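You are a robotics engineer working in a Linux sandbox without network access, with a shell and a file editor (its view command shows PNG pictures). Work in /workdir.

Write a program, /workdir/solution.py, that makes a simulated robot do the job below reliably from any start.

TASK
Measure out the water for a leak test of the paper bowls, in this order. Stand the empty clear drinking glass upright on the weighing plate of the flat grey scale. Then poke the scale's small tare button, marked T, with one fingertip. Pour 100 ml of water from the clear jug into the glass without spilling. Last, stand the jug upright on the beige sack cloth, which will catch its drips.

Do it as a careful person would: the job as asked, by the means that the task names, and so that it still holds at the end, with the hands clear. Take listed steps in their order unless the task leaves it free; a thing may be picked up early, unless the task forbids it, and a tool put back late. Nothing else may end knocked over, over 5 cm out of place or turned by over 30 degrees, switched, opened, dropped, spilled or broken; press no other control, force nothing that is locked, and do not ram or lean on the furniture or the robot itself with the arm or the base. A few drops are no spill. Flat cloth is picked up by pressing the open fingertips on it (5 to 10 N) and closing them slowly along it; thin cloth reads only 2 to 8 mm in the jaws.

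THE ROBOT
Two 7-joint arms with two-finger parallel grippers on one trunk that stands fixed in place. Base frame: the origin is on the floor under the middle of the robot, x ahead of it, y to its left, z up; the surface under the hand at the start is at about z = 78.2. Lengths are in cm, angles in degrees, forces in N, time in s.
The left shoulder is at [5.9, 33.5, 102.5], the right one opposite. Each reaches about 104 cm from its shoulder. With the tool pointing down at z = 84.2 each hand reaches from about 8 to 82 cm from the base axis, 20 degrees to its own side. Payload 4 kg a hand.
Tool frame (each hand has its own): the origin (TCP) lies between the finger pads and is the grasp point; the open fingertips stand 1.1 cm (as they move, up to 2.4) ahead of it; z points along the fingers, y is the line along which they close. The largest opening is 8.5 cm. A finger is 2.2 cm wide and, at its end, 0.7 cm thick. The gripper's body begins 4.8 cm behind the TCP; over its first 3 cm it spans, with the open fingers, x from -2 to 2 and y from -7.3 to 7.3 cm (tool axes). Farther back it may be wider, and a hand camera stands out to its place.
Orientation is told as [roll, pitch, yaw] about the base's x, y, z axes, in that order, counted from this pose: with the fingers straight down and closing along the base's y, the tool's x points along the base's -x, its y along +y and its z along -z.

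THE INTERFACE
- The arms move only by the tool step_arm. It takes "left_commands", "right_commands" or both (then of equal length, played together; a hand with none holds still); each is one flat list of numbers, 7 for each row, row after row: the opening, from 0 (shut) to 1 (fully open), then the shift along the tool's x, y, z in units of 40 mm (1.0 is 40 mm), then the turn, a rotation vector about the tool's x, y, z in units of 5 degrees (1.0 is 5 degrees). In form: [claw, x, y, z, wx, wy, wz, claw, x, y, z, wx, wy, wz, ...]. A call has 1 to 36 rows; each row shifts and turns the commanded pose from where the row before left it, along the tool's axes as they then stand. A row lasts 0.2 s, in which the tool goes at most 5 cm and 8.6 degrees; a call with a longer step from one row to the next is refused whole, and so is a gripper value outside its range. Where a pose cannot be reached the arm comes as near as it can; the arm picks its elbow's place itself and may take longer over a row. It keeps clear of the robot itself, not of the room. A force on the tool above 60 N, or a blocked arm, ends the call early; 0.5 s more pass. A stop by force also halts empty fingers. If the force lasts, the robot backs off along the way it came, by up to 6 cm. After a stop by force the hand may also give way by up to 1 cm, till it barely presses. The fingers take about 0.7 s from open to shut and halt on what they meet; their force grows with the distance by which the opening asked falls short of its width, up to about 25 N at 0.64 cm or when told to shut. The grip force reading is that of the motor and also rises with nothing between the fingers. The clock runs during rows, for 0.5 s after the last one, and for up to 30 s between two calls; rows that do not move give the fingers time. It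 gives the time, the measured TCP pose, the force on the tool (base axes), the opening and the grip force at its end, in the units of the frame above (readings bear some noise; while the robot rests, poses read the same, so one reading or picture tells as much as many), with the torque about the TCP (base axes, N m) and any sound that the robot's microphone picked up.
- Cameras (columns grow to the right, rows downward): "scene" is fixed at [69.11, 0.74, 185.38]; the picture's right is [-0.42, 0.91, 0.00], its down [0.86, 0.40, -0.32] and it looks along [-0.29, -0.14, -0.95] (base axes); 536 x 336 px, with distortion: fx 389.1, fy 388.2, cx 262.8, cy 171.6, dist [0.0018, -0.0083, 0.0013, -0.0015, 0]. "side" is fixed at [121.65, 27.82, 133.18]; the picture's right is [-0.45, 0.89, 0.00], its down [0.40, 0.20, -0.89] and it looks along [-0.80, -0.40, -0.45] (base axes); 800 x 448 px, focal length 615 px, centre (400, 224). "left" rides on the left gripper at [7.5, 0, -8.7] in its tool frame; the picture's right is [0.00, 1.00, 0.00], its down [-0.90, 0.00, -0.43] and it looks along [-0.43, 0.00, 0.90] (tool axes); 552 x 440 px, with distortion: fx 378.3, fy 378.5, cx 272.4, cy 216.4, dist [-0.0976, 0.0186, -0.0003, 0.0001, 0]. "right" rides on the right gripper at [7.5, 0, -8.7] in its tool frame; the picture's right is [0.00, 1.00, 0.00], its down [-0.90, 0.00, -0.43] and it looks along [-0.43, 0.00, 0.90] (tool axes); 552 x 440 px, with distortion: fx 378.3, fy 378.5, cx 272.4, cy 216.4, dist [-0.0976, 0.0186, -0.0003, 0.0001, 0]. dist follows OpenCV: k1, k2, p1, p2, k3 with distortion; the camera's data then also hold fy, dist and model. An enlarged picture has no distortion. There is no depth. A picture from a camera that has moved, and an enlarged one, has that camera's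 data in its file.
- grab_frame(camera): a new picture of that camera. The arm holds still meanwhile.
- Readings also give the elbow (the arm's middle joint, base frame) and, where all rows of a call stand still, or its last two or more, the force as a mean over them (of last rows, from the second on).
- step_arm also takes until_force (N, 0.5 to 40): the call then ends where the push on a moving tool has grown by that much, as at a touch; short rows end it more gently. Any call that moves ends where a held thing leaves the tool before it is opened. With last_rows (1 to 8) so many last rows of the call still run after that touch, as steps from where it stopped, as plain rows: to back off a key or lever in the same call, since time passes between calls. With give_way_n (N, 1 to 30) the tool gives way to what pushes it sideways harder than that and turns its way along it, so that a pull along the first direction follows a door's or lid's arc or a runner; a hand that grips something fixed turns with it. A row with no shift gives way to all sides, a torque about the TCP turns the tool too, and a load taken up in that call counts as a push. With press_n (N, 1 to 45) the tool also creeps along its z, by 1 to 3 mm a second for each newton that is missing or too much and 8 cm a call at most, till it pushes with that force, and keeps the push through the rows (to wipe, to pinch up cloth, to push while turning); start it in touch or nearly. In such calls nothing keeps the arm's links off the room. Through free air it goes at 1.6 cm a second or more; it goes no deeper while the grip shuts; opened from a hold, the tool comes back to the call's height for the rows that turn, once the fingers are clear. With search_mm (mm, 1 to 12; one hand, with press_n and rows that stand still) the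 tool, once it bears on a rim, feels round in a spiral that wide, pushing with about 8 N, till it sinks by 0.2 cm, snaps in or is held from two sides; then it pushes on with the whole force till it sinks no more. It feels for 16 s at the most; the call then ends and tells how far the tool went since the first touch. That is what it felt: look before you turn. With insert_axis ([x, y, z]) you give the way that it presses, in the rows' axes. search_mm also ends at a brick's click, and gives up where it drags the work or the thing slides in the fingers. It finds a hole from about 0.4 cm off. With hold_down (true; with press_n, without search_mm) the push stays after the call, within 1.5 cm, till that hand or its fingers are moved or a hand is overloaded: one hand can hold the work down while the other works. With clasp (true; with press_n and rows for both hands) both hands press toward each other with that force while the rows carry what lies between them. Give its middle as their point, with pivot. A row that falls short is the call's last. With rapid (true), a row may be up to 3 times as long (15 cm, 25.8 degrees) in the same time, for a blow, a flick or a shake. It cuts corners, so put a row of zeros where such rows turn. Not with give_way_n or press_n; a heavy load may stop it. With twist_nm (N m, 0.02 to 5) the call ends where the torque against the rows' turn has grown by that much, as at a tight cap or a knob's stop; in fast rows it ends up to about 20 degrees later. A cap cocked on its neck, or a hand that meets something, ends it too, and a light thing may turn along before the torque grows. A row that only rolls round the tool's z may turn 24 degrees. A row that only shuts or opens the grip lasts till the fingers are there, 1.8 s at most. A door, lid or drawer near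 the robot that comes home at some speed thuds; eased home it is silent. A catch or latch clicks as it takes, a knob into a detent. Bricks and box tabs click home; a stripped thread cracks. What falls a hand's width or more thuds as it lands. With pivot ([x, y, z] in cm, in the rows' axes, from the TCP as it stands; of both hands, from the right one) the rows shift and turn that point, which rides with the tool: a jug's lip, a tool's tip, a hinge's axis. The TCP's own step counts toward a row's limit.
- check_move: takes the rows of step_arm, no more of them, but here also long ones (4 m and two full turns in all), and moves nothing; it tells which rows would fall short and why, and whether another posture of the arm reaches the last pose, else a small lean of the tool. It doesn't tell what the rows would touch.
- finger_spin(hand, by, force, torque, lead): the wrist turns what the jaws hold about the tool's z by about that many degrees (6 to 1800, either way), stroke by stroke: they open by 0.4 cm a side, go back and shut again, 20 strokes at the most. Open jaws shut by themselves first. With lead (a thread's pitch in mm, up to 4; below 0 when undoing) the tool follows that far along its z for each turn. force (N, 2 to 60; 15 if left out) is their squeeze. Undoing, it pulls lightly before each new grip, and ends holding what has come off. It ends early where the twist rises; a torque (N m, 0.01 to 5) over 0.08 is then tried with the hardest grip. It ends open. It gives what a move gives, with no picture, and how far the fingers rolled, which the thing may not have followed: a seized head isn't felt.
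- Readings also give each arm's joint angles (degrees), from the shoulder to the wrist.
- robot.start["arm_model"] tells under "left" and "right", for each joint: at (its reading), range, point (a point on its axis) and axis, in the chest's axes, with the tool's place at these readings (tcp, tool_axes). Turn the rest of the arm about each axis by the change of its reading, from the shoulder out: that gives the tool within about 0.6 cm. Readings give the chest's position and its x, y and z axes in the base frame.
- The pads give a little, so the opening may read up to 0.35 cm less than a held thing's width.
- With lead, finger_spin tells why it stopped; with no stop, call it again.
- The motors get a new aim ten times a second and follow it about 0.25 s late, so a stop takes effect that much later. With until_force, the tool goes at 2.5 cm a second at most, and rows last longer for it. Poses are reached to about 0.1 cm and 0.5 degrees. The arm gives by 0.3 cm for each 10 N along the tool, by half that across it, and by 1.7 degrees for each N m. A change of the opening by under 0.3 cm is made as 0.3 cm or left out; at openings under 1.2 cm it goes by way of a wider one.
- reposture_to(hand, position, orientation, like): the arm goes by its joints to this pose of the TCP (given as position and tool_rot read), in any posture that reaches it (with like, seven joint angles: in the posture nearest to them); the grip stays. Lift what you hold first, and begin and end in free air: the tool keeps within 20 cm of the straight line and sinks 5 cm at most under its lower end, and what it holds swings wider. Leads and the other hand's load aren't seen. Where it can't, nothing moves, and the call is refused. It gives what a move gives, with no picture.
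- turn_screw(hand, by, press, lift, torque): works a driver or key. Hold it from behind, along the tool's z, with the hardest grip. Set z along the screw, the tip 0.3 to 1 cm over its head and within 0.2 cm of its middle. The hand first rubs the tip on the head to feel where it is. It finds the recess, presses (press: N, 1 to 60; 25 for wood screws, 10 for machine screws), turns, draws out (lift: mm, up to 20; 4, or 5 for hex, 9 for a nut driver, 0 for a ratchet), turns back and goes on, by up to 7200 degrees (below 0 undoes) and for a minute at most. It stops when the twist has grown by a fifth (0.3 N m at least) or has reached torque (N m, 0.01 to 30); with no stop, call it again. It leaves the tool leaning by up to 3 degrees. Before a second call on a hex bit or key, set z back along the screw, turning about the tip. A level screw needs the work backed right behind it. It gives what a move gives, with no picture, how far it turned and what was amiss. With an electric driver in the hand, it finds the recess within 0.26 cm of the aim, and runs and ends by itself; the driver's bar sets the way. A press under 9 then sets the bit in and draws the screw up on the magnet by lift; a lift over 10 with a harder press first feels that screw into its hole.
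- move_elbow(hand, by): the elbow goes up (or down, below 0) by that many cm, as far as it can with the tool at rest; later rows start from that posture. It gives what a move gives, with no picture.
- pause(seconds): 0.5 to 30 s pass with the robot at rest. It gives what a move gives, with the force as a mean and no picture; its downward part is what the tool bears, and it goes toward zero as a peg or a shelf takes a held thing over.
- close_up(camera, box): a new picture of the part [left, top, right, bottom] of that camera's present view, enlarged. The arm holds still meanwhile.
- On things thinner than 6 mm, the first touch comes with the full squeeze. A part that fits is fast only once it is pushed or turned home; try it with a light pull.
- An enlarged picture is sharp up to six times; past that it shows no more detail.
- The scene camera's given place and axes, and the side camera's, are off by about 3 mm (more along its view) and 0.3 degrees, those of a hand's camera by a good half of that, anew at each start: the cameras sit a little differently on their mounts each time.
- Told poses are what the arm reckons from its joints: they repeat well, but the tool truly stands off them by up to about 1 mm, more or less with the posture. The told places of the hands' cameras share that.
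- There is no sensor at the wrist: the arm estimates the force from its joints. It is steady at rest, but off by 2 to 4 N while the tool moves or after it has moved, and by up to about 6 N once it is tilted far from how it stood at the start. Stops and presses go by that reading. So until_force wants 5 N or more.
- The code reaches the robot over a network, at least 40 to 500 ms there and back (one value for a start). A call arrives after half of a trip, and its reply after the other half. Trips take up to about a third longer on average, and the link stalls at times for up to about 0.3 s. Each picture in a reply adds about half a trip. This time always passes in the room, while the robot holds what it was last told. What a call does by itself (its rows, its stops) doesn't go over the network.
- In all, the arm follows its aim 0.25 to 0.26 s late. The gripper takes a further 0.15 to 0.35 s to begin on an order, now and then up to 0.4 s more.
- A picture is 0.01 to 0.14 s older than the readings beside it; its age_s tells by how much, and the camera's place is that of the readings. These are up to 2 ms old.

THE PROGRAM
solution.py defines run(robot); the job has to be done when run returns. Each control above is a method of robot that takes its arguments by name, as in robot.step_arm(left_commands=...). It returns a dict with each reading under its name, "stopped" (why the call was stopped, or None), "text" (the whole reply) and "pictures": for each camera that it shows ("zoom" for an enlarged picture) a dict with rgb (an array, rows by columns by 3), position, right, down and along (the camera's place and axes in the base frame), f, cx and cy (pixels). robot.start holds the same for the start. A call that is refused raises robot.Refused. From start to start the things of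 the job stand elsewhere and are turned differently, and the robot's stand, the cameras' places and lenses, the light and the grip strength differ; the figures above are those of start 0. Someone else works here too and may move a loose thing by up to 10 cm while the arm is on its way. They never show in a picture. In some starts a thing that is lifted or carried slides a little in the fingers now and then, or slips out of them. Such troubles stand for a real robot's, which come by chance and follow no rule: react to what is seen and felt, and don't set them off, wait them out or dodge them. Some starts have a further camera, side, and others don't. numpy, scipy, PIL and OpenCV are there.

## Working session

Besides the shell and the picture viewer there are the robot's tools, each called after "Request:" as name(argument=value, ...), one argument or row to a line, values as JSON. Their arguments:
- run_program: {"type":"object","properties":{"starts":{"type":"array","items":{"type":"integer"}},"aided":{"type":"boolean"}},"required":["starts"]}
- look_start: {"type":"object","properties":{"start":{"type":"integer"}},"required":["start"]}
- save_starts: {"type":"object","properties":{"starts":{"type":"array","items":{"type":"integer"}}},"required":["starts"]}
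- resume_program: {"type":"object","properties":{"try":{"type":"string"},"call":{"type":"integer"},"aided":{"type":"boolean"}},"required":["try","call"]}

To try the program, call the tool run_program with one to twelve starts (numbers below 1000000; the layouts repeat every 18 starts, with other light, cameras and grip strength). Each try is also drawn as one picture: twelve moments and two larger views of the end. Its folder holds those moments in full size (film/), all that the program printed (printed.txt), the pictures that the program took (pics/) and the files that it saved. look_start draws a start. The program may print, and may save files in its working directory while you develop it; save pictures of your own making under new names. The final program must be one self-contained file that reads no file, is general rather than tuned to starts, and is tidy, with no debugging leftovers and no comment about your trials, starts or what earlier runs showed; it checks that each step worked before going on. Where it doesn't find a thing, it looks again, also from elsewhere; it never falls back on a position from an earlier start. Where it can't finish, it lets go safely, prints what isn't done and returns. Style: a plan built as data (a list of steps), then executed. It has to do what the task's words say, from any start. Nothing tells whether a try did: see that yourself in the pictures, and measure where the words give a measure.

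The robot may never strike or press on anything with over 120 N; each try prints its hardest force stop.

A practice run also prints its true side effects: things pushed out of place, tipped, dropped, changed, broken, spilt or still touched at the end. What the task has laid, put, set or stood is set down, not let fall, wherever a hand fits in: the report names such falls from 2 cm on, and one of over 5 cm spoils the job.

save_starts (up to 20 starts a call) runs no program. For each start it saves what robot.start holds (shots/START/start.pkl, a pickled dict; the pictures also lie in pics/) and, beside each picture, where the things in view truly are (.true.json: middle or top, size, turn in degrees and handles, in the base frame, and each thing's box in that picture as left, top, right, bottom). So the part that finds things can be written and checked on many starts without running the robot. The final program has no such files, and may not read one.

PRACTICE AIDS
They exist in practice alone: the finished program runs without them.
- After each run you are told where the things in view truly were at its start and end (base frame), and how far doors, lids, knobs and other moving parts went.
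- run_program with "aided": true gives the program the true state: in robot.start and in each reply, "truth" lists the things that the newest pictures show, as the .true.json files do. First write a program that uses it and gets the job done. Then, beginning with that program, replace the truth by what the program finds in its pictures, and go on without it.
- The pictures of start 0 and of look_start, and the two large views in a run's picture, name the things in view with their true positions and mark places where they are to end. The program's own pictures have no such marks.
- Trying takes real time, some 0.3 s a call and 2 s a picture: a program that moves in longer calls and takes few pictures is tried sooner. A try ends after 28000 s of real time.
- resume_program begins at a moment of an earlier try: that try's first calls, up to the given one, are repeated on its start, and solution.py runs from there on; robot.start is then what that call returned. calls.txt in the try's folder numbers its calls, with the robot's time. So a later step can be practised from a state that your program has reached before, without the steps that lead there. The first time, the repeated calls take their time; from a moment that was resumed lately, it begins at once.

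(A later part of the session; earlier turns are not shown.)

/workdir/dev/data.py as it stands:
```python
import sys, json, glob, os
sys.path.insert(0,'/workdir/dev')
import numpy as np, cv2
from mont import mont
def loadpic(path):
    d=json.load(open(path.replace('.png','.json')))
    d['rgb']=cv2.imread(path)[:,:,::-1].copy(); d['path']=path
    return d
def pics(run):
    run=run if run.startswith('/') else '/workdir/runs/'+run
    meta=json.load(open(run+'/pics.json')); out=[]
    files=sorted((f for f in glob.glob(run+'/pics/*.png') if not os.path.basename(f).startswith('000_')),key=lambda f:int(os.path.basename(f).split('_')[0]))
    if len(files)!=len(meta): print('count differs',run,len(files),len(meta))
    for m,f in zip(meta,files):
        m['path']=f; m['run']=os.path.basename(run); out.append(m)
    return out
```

```bash
cd /workdir; cat src/50_plans.py src/60_job.py
```

```text
# ---------------------------------------------------------------- ways for the glass and the jug

# The jug is too heavy to pinch by its handle. It is held like on a fork: both fingers go sideways
# through the handle's loop and spread, one under its arch and one into its lower corner.
# These are tool poses in the jug's frame.
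FORK_AXES = turn(UP, 8) @ tool_axes(Y, X)
FORK_HOLD = (np.array([6.6, 1.1, 12.6]), FORK_AXES)
FORK_WAY = [(np.array([8.7, -11.0, 35.0]), FORK_AXES @ turn(X, -45)),
            (np.array([8.1, -7.0, 14.5]), FORK_AXES),
            (np.array([7.1, 0.0, 14.5]), FORK_AXES),
            (np.array([6.6, 1.6, 13.1]), FORK_AXES)]
FORK_YAW = -25.0

# To turn the handle to that side first, the jug is pinched by its wall, from above.
WALL_HOLDS = [(np.array([0.0, 4.6 * side, 17.3]), tool_axes(-UP, flip * X)) for side in (1, -1) for flip in (1, -1)]

TURNING_HEIGHT = TABLE + 1.8
CARRYING_HEIGHT = TABLE + 4.2
STEEPEST_TILT = 88.0


def scale_distance(scale, point):
    return np.linalg.norm(np.maximum(np.abs(place(invert(scale), point)[:2]) - SCALE_HALF, 0))


def beside_scale(scale, point, gap):
    """Where the straight way from a point to the weighing plate comes within gap of the scale."""
    way = np.linspace(point, at_height(place(scale, PLATE_AT), point[2]), 100)
    return next(now for now in way if scale_distance(scale, now) < gap)


def yaw_of(pose):
    return bearing(pose[1][:, 0])


def jug_axes(yaw, tilt=0.0):
    """The jug's axes with its handle toward yaw, tipped over its spout by tilt."""
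    return turn(UP, yaw) @ turn(Y, -tilt)


def upright(point, height, yaw):
    return at_height(point, height), jug_axes(yaw)


def fork_way(jug):
    return [compose(jug, pose) for pose in FORK_WAY]


def turning_way(jug, hold, places, by):
    """Tool poses: over the jug, onto its wall, by way of the places, round by so many degrees, and down."""
    yaw = yaw_of(jug)
    stations = [shifted(jug, UP * 20), jug]
    stations += [upright(point, TURNING_HEIGHT, yaw) for point in (jug[0], *places)]
    stations += [upright(places[-1], TURNING_HEIGHT, yaw + by * share) for share in np.linspace(0, 1, 2 + int(abs(by) / 20))[1:]]
    stations += [upright(places[-1], TABLE - 0.4, yaw + by)]
    return [compose(station, hold) for station in stations]


def pouring_pose(mouth, yaw, tilt):
    """The jug's pose at a tilt: the more it tips, the nearer its lip comes to the glass's mouth."""
    back = np.interp(tilt, [0, 25, 40, 50, 70, 85], [12.0, 7.0, 2.4, 1.4, 1.2, 1.4])
    over = np.interp(tilt, [0, 25, 40, 50, 70, 85], [14.0, 11.5, 7.8, 5.4, 2.8, 2.4])
    axes = jug_axes(yaw, tilt)
    return mouth + heading(yaw) * back + UP * over - axes @ JUG_LIP, axes


def pouring_way(mouth, yaw, first, last):
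    return [pouring_pose(mouth, yaw, tilt) for tilt in np.linspace(first, last, 2 + int(abs(last - first) / 5))]


# ---------------------------------------------------------------- the job

FREE_HEIGHT = 113.0
SCALE_VIEWS = [(39, 5, 126), (44, -2, 134), (34, 14, 134), (50, 12, 134)]
GLASS_VIEWS = [(39, 29, 128), (46, 20, 134), (34, 40, 134), (50, 40, 134), (32, 10, 134)]
JUG_VIEWS = [(38, -28, 139), (47, -20, 144), (34, -38, 144), (48, -40, 144), (30, -18, 144), (60, -16, 140)]
CLOTH_VIEWS = [(64, 0, 140), (58, -8, 146), (70, 10, 134)]
CLOTH_AREA = np.array([78.0, -20.0, TABLE])


class Job:
    """The steps of the job and what is known about the things so far."""

    def __init__(self, robot):
        self.link = Link(robot)
        self.left, self.right = Arm(self.link, "left"), Arm(self.link, "right")
        self.scale = self.glass = self.jug = None
        self.hold = None
        self.pour_yaw = self.tilt = None
        self.grams = 0

    @property
    def plate(self):
        return place(self.scale, PLATE_AT)

    @property
    def mouth(self):
        return self.glass + UP * GLASS.height

    @property
    def held_jug(self):
        return compose(self.right.pose, invert(self.hold))

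    @property
    def passing_place(self):
        """A free place beside the scale's far corner."""
        return self.plate + np.array([13.0, -21.0, 0.0])

    # ------------------------------------------------------------ looking

    def aim(self, arm, eye, target):
        """Bring a hand's camera to eye, looking at target, and take a picture."""
        eye, target = np.asarray(eye, float), np.asarray(target, float)
        arm.rise(FREE_HEIGHT)
        arm.begin([[view_pose(eye, target, turn(target - eye, roll) @ -X)] for roll in (0, 45, -45, 90, -90, 180)])

    def search(self, arm, eyes, find, name, target=None):
        """Look from one place after the other, straight down or at target, until find sees the thing."""
        for eye in eyes:
            centre = at_height(eye, TABLE) if target is None else target
            try:
                self.aim(arm, eye, centre)
            except Trouble:
                continue
            found = find(self.link.picture(arm.hand), centre)
            if found is not None:
                return found
        raise Trouble(f"the {name} is not to be seen")

    def look_for_scale(self):
        eyes = SCALE_VIEWS if self.scale is None else [self.plate + [-5, 0, 40]] + SCALE_VIEWS
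        self.scale = self.search(self.left, eyes, lambda view, near: find_scale(view, near, 24), "scale")

    def look_for_glass(self):
        eyes = GLASS_VIEWS if self.glass is None else [at_height(self.glass + [-7, 0, 0], 120)] + GLASS_VIEWS
        self.glass = self.search(self.left, eyes, lambda view, near: find_glass(view, near, 28, self.scale), "glass")

    def look_for_jug(self):
        eyes = JUG_VIEWS if self.jug is None else [at_height(self.jug[0] + [-6, 0, 0], 135)] + JUG_VIEWS
        self.jug = self.search(self.right, eyes, self.find_jug_closely, "jug")

    def find_jug_closely(self, view, near):
        rough = find_jug(view, near, 22)
        zoom = rough and self.link.close_up(view, around_rim(JUG, rough))
        return zoom and find_jug(zoom, rough[0], 2)

    def watch_scale(self):
        """Set the left camera where it sees the display, the glass and the jug's lip, and look."""
        self.aim(self.left, self.plate + [-10, 28, 44], self.plate + [-4, -2, 10])
        return self.link.picture("left")

    def watch_jug(self, foot):
        self.aim(self.left, at_height(foot + [-10, 24, 0], TABLE + 50), at_height(foot + [-3, 0, 0], TABLE + 17))

    def see_jug(self, guess):
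        """The jug's pose as the left camera sees it, if that is near the guess."""
        for _ in range(2):
            zoom = self.link.close_up(self.link.picture("left"), around_rim(JUG, guess))
            jug = zoom and follow_jug(zoom, guess)
            if jug:
                return jug
        raise Trouble("the jug is not where it should be")

    def weigh(self, view):
        for _ in range(3):
            zoom = self.link.close_up(view, place(self.scale, DISPLAY_CORNERS))
            grams = zoom and read_display(zoom, self.scale)
            if grams is not None:
                return grams
        raise Trouble("the display cannot be read")

    # ------------------------------------------------------------ the glass

    def glass_on_plate(self):
        return self.glass[2] == SCALE_TOP and level_distance(self.glass, self.plate) < 3.0

    def make_room(self):
        self.aim(self.right, JUG_VIEWS[0], at_height(JUG_VIEWS[0], TABLE))

    def stand_glass(self):
        self.look_for_scale()
        self.look_for_glass()
        if not self.glass_on_plate():
            self.take_glass()
            self.put_glass_on_plate()
            self.look_for_scale()
            self.look_for_glass()
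        if not self.glass_on_plate():
            raise Trouble("the glass is not on the plate")

    def take_glass(self):
        arm = self.left
        stations = [self.glass + UP * 30, self.glass + GLASS_GRIP, self.plate + GLASS_GRIP]
        choices = [turn(UP, yaw) @ FINGERS_DOWN for yaw in (180, 150, 210, 120, 90)]
        axes = choices[arm.begin([[(station, axes) for station in stations] for axes in choices])]
        arm.grip(1.0)
        for _ in range(4):
            arm.go([(self.glass + UP * 17, axes)])
            seen = find_glass(self.link.picture("left"), self.glass, 12, self.scale)
            if seen is None:
                raise Trouble("the glass is gone")
            moved, self.glass = level_distance(seen, self.glass), seen
            if moved < 1.5:
                break
        grip = self.glass + GLASS_GRIP
        beside = grip + axes[:, 0] * 3.0
        arm.go([(beside + UP * 5.5, axes)], within=0.15)
        arm.go([(beside, axes), (grip, axes)], until_force=8)
        if not 7.4 < arm.grip(0.0) < 8.3:
            raise Trouble("the glass is not in the fingers")

    def put_glass_on_plate(self):
        arm = self.left
        grip, axes = arm.pose
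        rest = self.plate + GLASS_GRIP
        edge = beside_scale(self.scale, grip, 5.3)
        arm.go([(point, axes) for point in (grip + UP * 1.5, edge + UP * 1.5, at_height(edge, rest[2] + 1.2), rest + UP * 1.2)],
               step=0.7)
        self.glass = self.plate
        arm.follow([(rest - UP * 0.6, axes)], step=0.2, until_force=6)
        arm.grip(1.0)
        arm.go([shifted(arm.pose, UP * 9)], step=1.5)

    def leave_glass(self):
        """Set the glass down if it is held, and draw the fingers straight up."""
        arm = self.left
        if arm.opening < 0.5 and arm.width > 7.4:
            arm.follow([shifted(arm.pose, -UP * 4)], step=0.2, until_force=6)
            arm.grip(1.0)
        if arm.pose[0][2] < TABLE + 15:
            self.glass = at_height(arm.pose[0], TABLE)
            arm.follow([shifted(arm.pose, UP * 8)], step=1.0)
        arm.grip(1.0)

    def tare(self):
        if self.grams > 0:
            return
        arm = self.left
        tip = OPEN_FINGERTIP * [1, -1, 1]

        def over_button(height, axes):
            return place(self.scale, BUTTON_AT) + UP * height - axes @ tip, axes

        choices = [self.scale[1] @ turn(UP, yaw) @ turn(X, 12) @ FINGERS_DOWN for yaw in (15, 30, 0)]
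        axes = choices[arm.begin([[over_button(30, axes), over_button(0, axes)] for axes in choices])]
        arm.go([over_button(10, axes)])
        contrast, scale = fit_to_button(self.link.picture("left"), self.scale)
        if contrast < BUTTON_CONTRAST:
            raise Trouble("the tare button is not where it was")
        self.scale = scale
        arm.go([over_button(0.8, axes)], within=0.15)
        arm.follow([over_button(-0.8, axes)], step=0.15, until_force=8)
        arm.go([over_button(12, axes)])
        if abs(self.weigh(self.watch_scale())) > 1:
            raise Trouble("the scale does not show zero")

    # ------------------------------------------------------------ the jug

    def tool_way(self, jug_poses):
        return [compose(pose, self.hold) for pose in jug_poses]

    def handle_in_reach(self):
        way = fork_way(self.jug) + [compose(shifted(self.jug, UP * 4), FORK_HOLD)]
        chain = self.right.chain
        return abs(wrap(yaw_of(self.jug) - FORK_YAW)) < 45 and any(
            joints[5] > 0 and chain.trace(joints, way[1:], JUG_KILOS) > 14 for joints in chain.postures(way[0]))

    def turn_jug(self):
        """See to it that the handle points where the right hand can get through it."""
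        self.watch_scale()
        self.look_for_jug()
        if self.handle_in_reach():
            return
        arm = self.right
        places = [np.array([np.clip(self.plate[0], 40, 46), self.plate[1] - 26, TABLE])]
        if self.jug[0][0] > self.plate[0] + 10:
            places.insert(0, self.passing_place)
        by = wrap(FORK_YAW - yaw_of(self.jug))
        choices = [(hold, angle) for angle in (by, by - math.copysign(360, by)) for hold in WALL_HOLDS]
        hold, by = choices[arm.begin([turning_way(self.jug, hold, places, angle) for hold, angle in choices], JUG_KILOS)]
        arm.grip(0.5)
        arm.go([compose(shifted(self.jug, UP * 16), hold)])
        seen = find_jug(self.link.picture("right"), self.jug[0], 12)
        if seen is None or level_distance(seen[0], self.jug[0]) > 1.0:
            raise Trouble("the jug is not where it was")
        way = turning_way(self.jug, hold, places, by)
        arm.go([shifted(way[1], UP * 7)], within=0.2)
        arm.go(way[1:2], until_force=7)
        if not 0.3 < arm.grip(0.0) < 1.3:
            raise Trouble("the jug's wall is not in the fingers")
        arm.go(way[2:3], step=0.3, within=0.6)
        self.jug = upright(places[-1], TABLE, FORK_YAW)
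        arm.go(way[3:-1], step=1.0, angle=5, within=0.6)
        self.leave_wall()
        self.look_for_jug()
        if not self.handle_in_reach():
            raise Trouble("the handle is still out of reach")

    def leave_wall(self):
        """Set the jug down if it is pinched, and draw the fingers straight up."""
        arm = self.right
        position, axes = arm.pose
        if position[2] < TABLE + JUG.height + 4:
            if arm.opening < 0.1 and arm.width > 0.3:
                arm.follow([(at_height(position, TABLE + WALL_HOLDS[0][0][2] - 0.4), axes)], step=0.3, until_force=22)
                arm.grip(0.4)
            arm.follow([shifted(arm.pose, UP * 8)], step=1.0)
        arm.rise(FREE_HEIGHT)
        arm.grip(1.0)

    def take_jug(self):
        arm = self.right
        arm.begin([fork_way(self.jug)], JUG_KILOS)
        arm.grip(0.15)
        self.watch_jug(self.jug[0])
        arm.go(fork_way(self.jug)[1:2], step=2.5, within=0.2)
        if level_distance(place(self.see_jug(self.jug), JUG_LIP), place(self.jug, JUG_LIP)) > 1.5:
            raise Trouble("the jug is not where it was")
        arm.go(fork_way(self.jug)[2:], until_force=10)
        if not 6.6 < arm.grip(1.0) < 7.8:
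            raise Trouble("the fingers do not bear on the handle")
        self.hold = FORK_HOLD
        jug = self.held_jug
        arm.go(self.tool_way([upright(jug[0], CARRYING_HEIGHT, yaw_of(jug))]), step=0.6, within=0.6)
        self.measure_hold()

    def measure_hold(self):
        """See how the jug sits on the fingers."""
        hold = compose(invert(self.see_jug(compose(self.right.pose, invert(FORK_HOLD)))), self.right.pose)
        if np.linalg.norm(hold[0] - FORK_HOLD[0]) > 2.5 or angle_between(hold[1], FORK_AXES) > 20 or self.right.width > 7.9:
            raise Trouble("the jug has slid in the fingers")
        self.hold = hold

    def carry_jug(self, poses):
        self.right.go(self.tool_way(poses), step=1.5, angle=3, within=0.6)

    def put_jug_down(self):
        """Stand the jug on what lies under it and draw the fingers out of the handle."""
        arm = self.right
        if self.hold is not None:
            jug = self.held_jug
            self.jug = upright(jug[0], TABLE, yaw_of(jug))
            arm.follow(self.tool_way([shifted(self.jug, -UP * 0.4)]), step=0.3, angle=1, until_force=25)
            self.hold = None
        if abs(arm.pose[1][2, 2]) < 0.3 and arm.pose[0][2] < TABLE + JUG.height:
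            arm.grip(0.15)
            raised = at_height(arm.pose[0], TABLE + FORK_WAY[2][0][2] - 0.6), arm.pose[1]
            arm.follow([raised, shifted(raised, -arm.pose[1][:, 2] * 8.5)], step=1.2)
        arm.rise(FREE_HEIGHT)
        arm.grip(1.0)

    def give_up_jug(self):
        if self.tilt is not None:
            self.right.follow(self.tool_way(pouring_way(self.mouth, self.pour_yaw, self.tilt, 0)), step=1.5, angle=4)
            self.tilt = None
        self.put_jug_down()

    # ------------------------------------------------------------ pouring

    def check_glass(self):
        """Look at the scale and the glass from the side, and give that picture."""
        view = self.watch_scale()
        zoom = self.link.close_up(view, around_rim(GLASS, (self.glass, np.eye(3))))
        glass = zoom and find_glass(zoom, self.glass, 2, self.scale)
        if glass is None or level_distance(glass, self.glass) > 1.2:
            raise Undone("the glass is not where it was")
        return view

    def choose_pour_yaw(self, passing):
        arm = self.right
        ways = {yaw: self.tool_way([passing] + pouring_way(self.mouth, yaw, 0, STEEPEST_TILT)) for yaw in range(-50, 6, 5)}
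        rooms = {yaw: arm.chain.trace(arm.joints, way, JUG_KILOS) for yaw, way in ways.items()}
        for yaw in sorted(rooms, key=rooms.get, reverse=True)[:5]:
            if arm.can_follow(ways[yaw]):
                return yaw
        raise Trouble("the arm cannot tip the jug over the glass")

    def tip_jug(self, tilt):
        way = self.tool_way(pouring_way(self.mouth, self.pour_yaw, self.tilt, tilt))
        self.tilt = max(self.tilt, tilt)
        self.right.go(way, step=1.5, angle=3, within=0.6)
        self.tilt = tilt

    def pour(self):
        passing = upright(self.passing_place, CARRYING_HEIGHT, FORK_YAW)
        self.grams = self.weigh(self.check_glass())
        if self.grams >= TARGET_GRAMS - 3:
            return
        self.pour_yaw = self.choose_pour_yaw(passing)
        self.carry_jug([passing, pouring_pose(self.mouth, self.pour_yaw, 0)])
        self.tilt = 0
        for tilt in (25, 42):
            self.tip_jug(tilt)
            self.measure_hold()
        view = self.check_glass()
        for _ in range(4):
            self.fill(view)
            flowing = self.tilt
            self.tip_jug(flowing - 6)
            self.link.call("pause", seconds=1.5)
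            self.grams = self.weigh(view)
            log('   POURED', self.grams)
            if self.grams >= TARGET_GRAMS - 2:
                break
            self.tip_jug(flowing - 1.5)
        self.tip_jug(0)
        self.tilt = None
        self.carry_jug([passing])

    def fill(self, view):
        """Tip the jug on until water runs, then keep the flow the smaller the less is missing, until enough is on its way."""
        arm = self.right
        aim, before = arm.pose, self.grams
        history, stepped = [], -math.inf
        while self.tilt < STEEPEST_TILT:
            self.grams = self.weigh(view)
            now = self.link.readings["clock"]
            history.append((now, self.grams))
            then, grams_then = next(entry for entry in history if entry[0] > now - 3.0)
            flow = (self.grams - grams_then) / max(now - then, 0.5)
            missing = TARGET_GRAMS - self.grams
            log('   FILL t %.2f tilt %.2f g %d flow %.1f' % (now, self.tilt, self.grams, flow), fmt(arm.reading('wrist_torque'), 2), 'w', arm.width, fmt(arm.reading('tool_rot')))
            if missing - flow * STOPPING_TIME < 0.7:
                return
            if now - stepped > 1.8:
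                if self.grams < before + 2:
                    step = np.clip(missing / 60, 0.15, 1.5)
                else:
                    step = 0.12 * (np.clip(missing / 9, 0.7, 5.0) - flow)
                if step > 0.04:
                    self.tilt, stepped = self.tilt + step, now
            start, aim = aim, compose(pouring_pose(self.mouth, self.pour_yaw, self.tilt), self.hold)
            stopped = arm.follow([aim], step=0.6, angle=0.8, start=start)
            if stopped:
                raise Trouble(stopped)
            if arm.width > 7.9:
                raise Trouble("the jug has slid in the fingers")
        raise Trouble("the jug gives no more water")

    # ------------------------------------------------------------ the cloth

    def choose_spot(self, spots):
        """The jug's pose over the first of these spots where the arm can stand it and get out of the handle."""
        arm = self.right
        for spot in spots:
            rooms = {}
            for yaw in (-45, -60, -75, -30):
                jug = upright(spot, TABLE, yaw)
                way = self.tool_way([upright(spot, CARRYING_HEIGHT, yaw), jug])
                way += [shifted(fork_way(jug)[1], UP * height) for height in (0, 20)]
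                rooms[yaw] = min(18, arm.chain.trace(arm.joints, way, JUG_KILOS))
            yaw = max(rooms, key=rooms.get)
            if rooms[yaw] > 10:
                return upright(spot, CARRYING_HEIGHT, yaw)
        raise Trouble("no place on the cloth is in reach")

    def stand_jug(self):
        spots = self.search(self.left, CLOTH_VIEWS, find_cloth, "cloth", CLOTH_AREA)
        over = self.choose_spot(spots)
        self.watch_jug(over[0])
        self.carry_jug([over])
        self.measure_hold()
        if not covered_by_cloth(self.link.picture("left"), over[0]):
            raise Trouble("the cloth is not under the jug")
        self.put_jug_down()
        jug = self.see_jug(self.jug)
        if not covered_by_cloth(self.link.picture("left"), jug[0]):
            raise Trouble("the jug is not on the cloth")

    def clear_hands(self):
        self.watch_scale()


Step = namedtuple("Step", "goal action recover back")

PLAN = [
    Step("make room for the left hand", Job.make_room, None, 0),
    Step("stand the glass on the weighing plate", Job.stand_glass, Job.leave_glass, 0),
    Step("poke the tare button", Job.tare, None, 1),
    Step("turn the jug's handle to the hand", Job.turn_jug, Job.leave_wall, 0),
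    Step("take the jug by its handle", Job.take_jug, Job.give_up_jug, 1),
    Step("pour 100 ml into the glass", Job.pour, Job.give_up_jug, 2),
    Step("stand the jug on the cloth", Job.stand_jug, Job.give_up_jug, 3),
    Step("clear the hands", Job.clear_hands, None, 0),
]
MOST_TROUBLES = 4


def run(robot):
    job = Job(robot)
    index = troubles = 0
    while index < len(PLAN):
        step = PLAN[index]
        try:
            step.action(job)
            index += 1
        except Trouble as trouble:
            print(f"Trouble ({step.goal}): {trouble}")
            log('   TROUBLE', trouble)
            if step.recover:
                step.recover(job)
            troubles += 1
            if troubles > MOST_TROUBLES:
                print("Not done: " + "; ".join(rest.goal for rest in PLAN[index:]))
                return
            index = 0 if isinstance(trouble, Undone) else index - step.back
    print(f"Done: the scale shows {job.grams} g.")
```

```bash
cd /workdir; cat dev/build.sh dev/hooks.py dev/spy.py dev/rep.sh dev/lib.py; ls runs dev
```

```text
#!/bin/bash
# build.sh [extra dev files]: parts + extras -> solution.py
cd /workdir; cat src/*.py "$@" > solution.py; python3 -m py_compile solution.py


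# ================= dev hooks
import json, time, traceback
LOG = open('log.txt', 'w')
def log(*a):
    print(*a, file=LOG); LOG.flush()
def fmt(v, n=1): return '[' + ' '.join(f'{x:.{n}f}' for x in np.ravel(v)) + ']'
DEV = {'truth': {}, 'pics': [], 'n': 0}
def _things(d):
    t = d.get('truth')
    return [] if t is None else (t['things'] if isinstance(t, dict) else t)
def _caller():
    names = [f.name for f in traceback.extract_stack()[:-2] if f.name not in ('call', '_call', 'send', '<module>', 'run', 'picture', 'close_up', '<lambda>', 'follow')]
    return '>'.join(names[-3:])
_link_call = Link.call
def _call(self, name, **kw):
    if not DEV['truth']:
        for t in _things(self.robot.start): DEV['truth'][t['name']] = t
    try:
        d = _link_call(self, name, **kw)
    except Exception as e:
        log('   REFUSED', name, str(e)[:200]); raise
    DEV['n'] += 1
    fresh = {t['name']: t for t in _things(d)}
    for n in ('tumbler', 'water jug', 'kitchen scale', 'sack cloth'):
        if n in fresh and n in DEV['truth']:
            m = np.linalg.norm(np.subtract(fresh[n]['centre'], DEV['truth'][n]['centre']))
            held = (n == 'tumbler' and 7 < self.readings['left_width'] < 8.3) or (n == 'water jug' and 5.6 < self.readings['right_width'] < 8.0)
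            if m > 0.5 and not held: log('   !! MOVED', n, DEV['truth'][n]['centre'], '->', fresh[n]['centre'], fresh[n].get('yaw'), fresh[n].get('tilt'))
    DEV['truth'].update(fresh)
    who = _caller()
    if name in ('grab_frame', 'close_up'):
        DEV['pics'].append({'n': DEV['n'], 'name': name, 'who': who, 'clock': self.readings['clock'], 'truth': {k: v for k, v in DEV['truth'].items() if 'paper' not in k}, 'fresh': list(fresh),
                            'left': [x.tolist() for x in Arm.pose.fget(_A(self, 'left'))], 'right': [x.tolist() for x in Arm.pose.fget(_A(self, 'right'))]})
        json.dump(DEV['pics'], open('pics.json', 'w'))
        log(DEV['n'], name, kw.get('camera'), who)
    elif name == 'check_move':
        log(DEV['n'], name, d['text'][:160].replace('\n', ' '))
    else:
        h = kw.get('hand') or ('left' if 'left_commands' in kw else 'right')
        r = self.readings
        log(DEV['n'], name, who, h[0], 't%.1f' % r['clock'], fmt(r[h + '_position']), fmt(r[h + '_tool_rot'], 0), 'F', fmt(r[h + '_ft_force']), 'w', r[h + '_width'], 'g', r[h + '_finger_force'], 'q', fmt(r[h + '_joint angles'], 0), d.get('stopped') or '', 'SOUND ' + str(d['sound']) if d.get('sound') else '')
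    return d
class _A:
    def __init__(s, link, hand): s.link, s.hand = link, hand
    reading = Arm.reading
Link.call = _call

def true_scale():
    T = DEV['truth']; pan = np.array(T['kitchen scale pan']['top']); R = turn(UP, T['kitchen scale pan']['yaw'] + 90)
    return pan - R @ PLATE_AT, R
def true_glass():
    t = DEV['truth']['tumbler']; return at_height(t['centre'], t['foot_top_z'][0])
def true_jug(J=None):
    J = J or DEV['truth']['water jug']
    c = np.array(J['centre']); v = np.array(J['handles'][0]) - c
    def f(w):
        R = Rotation.from_euler('xyz', w, degrees=True).as_matrix()
        ext = abs(R[2]) @ [17.5, 11.9, 21.0]
        return np.r_[(R @ [8.03, 0, 2.9] - v) / 0.04, wrap(w[2] - J['yaw']) / (0.3 if J['tilt'] < 55 else 30), (math.degrees(math.acos(min(1, R[2, 2]))) - J['tilt']) / 0.3, (ext - (J['foot_top_z'][1] - J['foot_top_z'][0])) / 0.05]
    y0 = J['yaw']
    best = min((least_squares(f, [a, -J['tilt'] * sg, y0]) for a in (-5, 5) for sg in (1, -1)), key=lambda r: r.cost)
    R = Rotation.from_euler('xyz', best.x, degrees=True).as_matrix()
    return c - R @ [2.2, 0, 10.5], R
def show_jug(p): 
    return fmt(p[0]) + ' ypr ' + fmt(Rotation.from_matrix(p[1]).as_euler('ZYX', degrees=True))

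# ================= dev: log what the eyes find against the truth
def _note():
    t = ' '.join(f'{k}={v:.2f}' for k, v in NOTE.items()); NOTE.clear(); return t
def _perr(p, q):
    if p is None: return 'NONE'
    d = compose(invert(q), p); return fmt(d[0], 2) + fmt(np.degrees(turn_vector(d[1])))
def _spy(name, report):
    f = globals()[name]
    def g(*a):
        r = f(*a)
        try: t = report(r, *a)
        except Exception as e: t = 'no truth ' + repr(e)[:40]
        log('   EYE', name, t, _note()); return r
    globals()[name] = g
_spy('find_scale', lambda r, *a: _perr(r, true_scale()))
_spy('find_glass', lambda r, *a: 'NONE' if r is None else fmt(r - true_glass(), 2))
_spy('find_jug', lambda r, *a: _perr(r, true_jug()) + ' true ' + show_jug(true_jug()))
_spy('follow_jug', lambda r, v, g: _perr(r, true_jug()) + ' lip ' + ('' if r is None else fmt(place(r, JUG_LIP) - place(true_jug(), JUG_LIP), 2)) + ' guess ' + _perr(g, true_jug()) + ' truehold ' + _perr(compose(invert(true_jug()), JOB[0].right.pose), FORK_HOLD) + ' true ' + show_jug(true_jug()))
_spy('find_cloth', lambda r, *a: 'NONE' if r is None else fmt(r[0]) + str(DEV['truth']['sack cloth']['centre']))
_spy('covered_by_cloth', lambda r, *a: str(r))
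_spy('read_display', lambda r, *a: str(r))
JOB = []
_init = Job.__init__
def _i(self, robot): _init(self, robot); JOB.append(self)
Job.__init__ = _i
#!/bin/bash
# short report of runs
for d in "$@"; do echo "== $d"; grep -h "TROUBLE\|MOVED\|SOUND\|REFUSED\|POURED\|stopped\|NONE\|False" $d/log.txt | grep -v "tare l .*changed\|put_glass_on_plate l .*changed" | cut -c1-230; done
import sys, glob
sys.path.insert(0,'/workdir/dev')
from data import *
for _f in sorted(glob.glob('/workdir/src/*.py')): exec(compile(open(_f).read(),_f,'exec'))
_h=open('/workdir/dev/hooks.py').read()
DEV={'truth':{}}
exec(_h[_h.index('def true_scale'):]); 
def fmt(v, n=1): return '[' + ' '.join(f'{x:.{n}f}' for x in np.ravel(v)) + ']'
def view_of(m):
    DEV['truth']=m['truth']; d=loadpic(m['path']); return View(d,'left')
def show(ims,cols,name='a'):
    cv2.imwrite(f'/workdir/dev/{name}.png',mont([np.ascontiguousarray(i[:,:,::-1]) if i.ndim==3 else cv2.cvtColor(i,cv2.COLOR_GRAY2BGR) for i in ims],cols))
def label(im,t):
    im=np.ascontiguousarray(im); cv2.putText(im,str(t),(2,12),0,.42,(255,255,0),1); return im
dev:
a.png
b.png
base.py
build.sh
data.py
e1.py
e2.py
e3.py
e4.py
e5.py
e6.py
e7.py
ev.py
glyphs.py
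hooks.py
lib.py
m.py
mont.py
plan_map.py
plan_test.py
rep.sh
spy.py
stress.py
summ.py
sweep.py
t.py
truth_eyes.py
vis.py

runs:
002_start0
003_start1
004_start1
005_start2
006_start2
007_start2
008_start3
009_start3
010_start14
011_start14
012_start6
013_start6
014_start16
014_start3
015_start6
016_start6
017_start6
018_start6
019_start6
020_start0
020_start2
021_start0
021_start1
021_start3
021_start4
021_start5
021_start6
```

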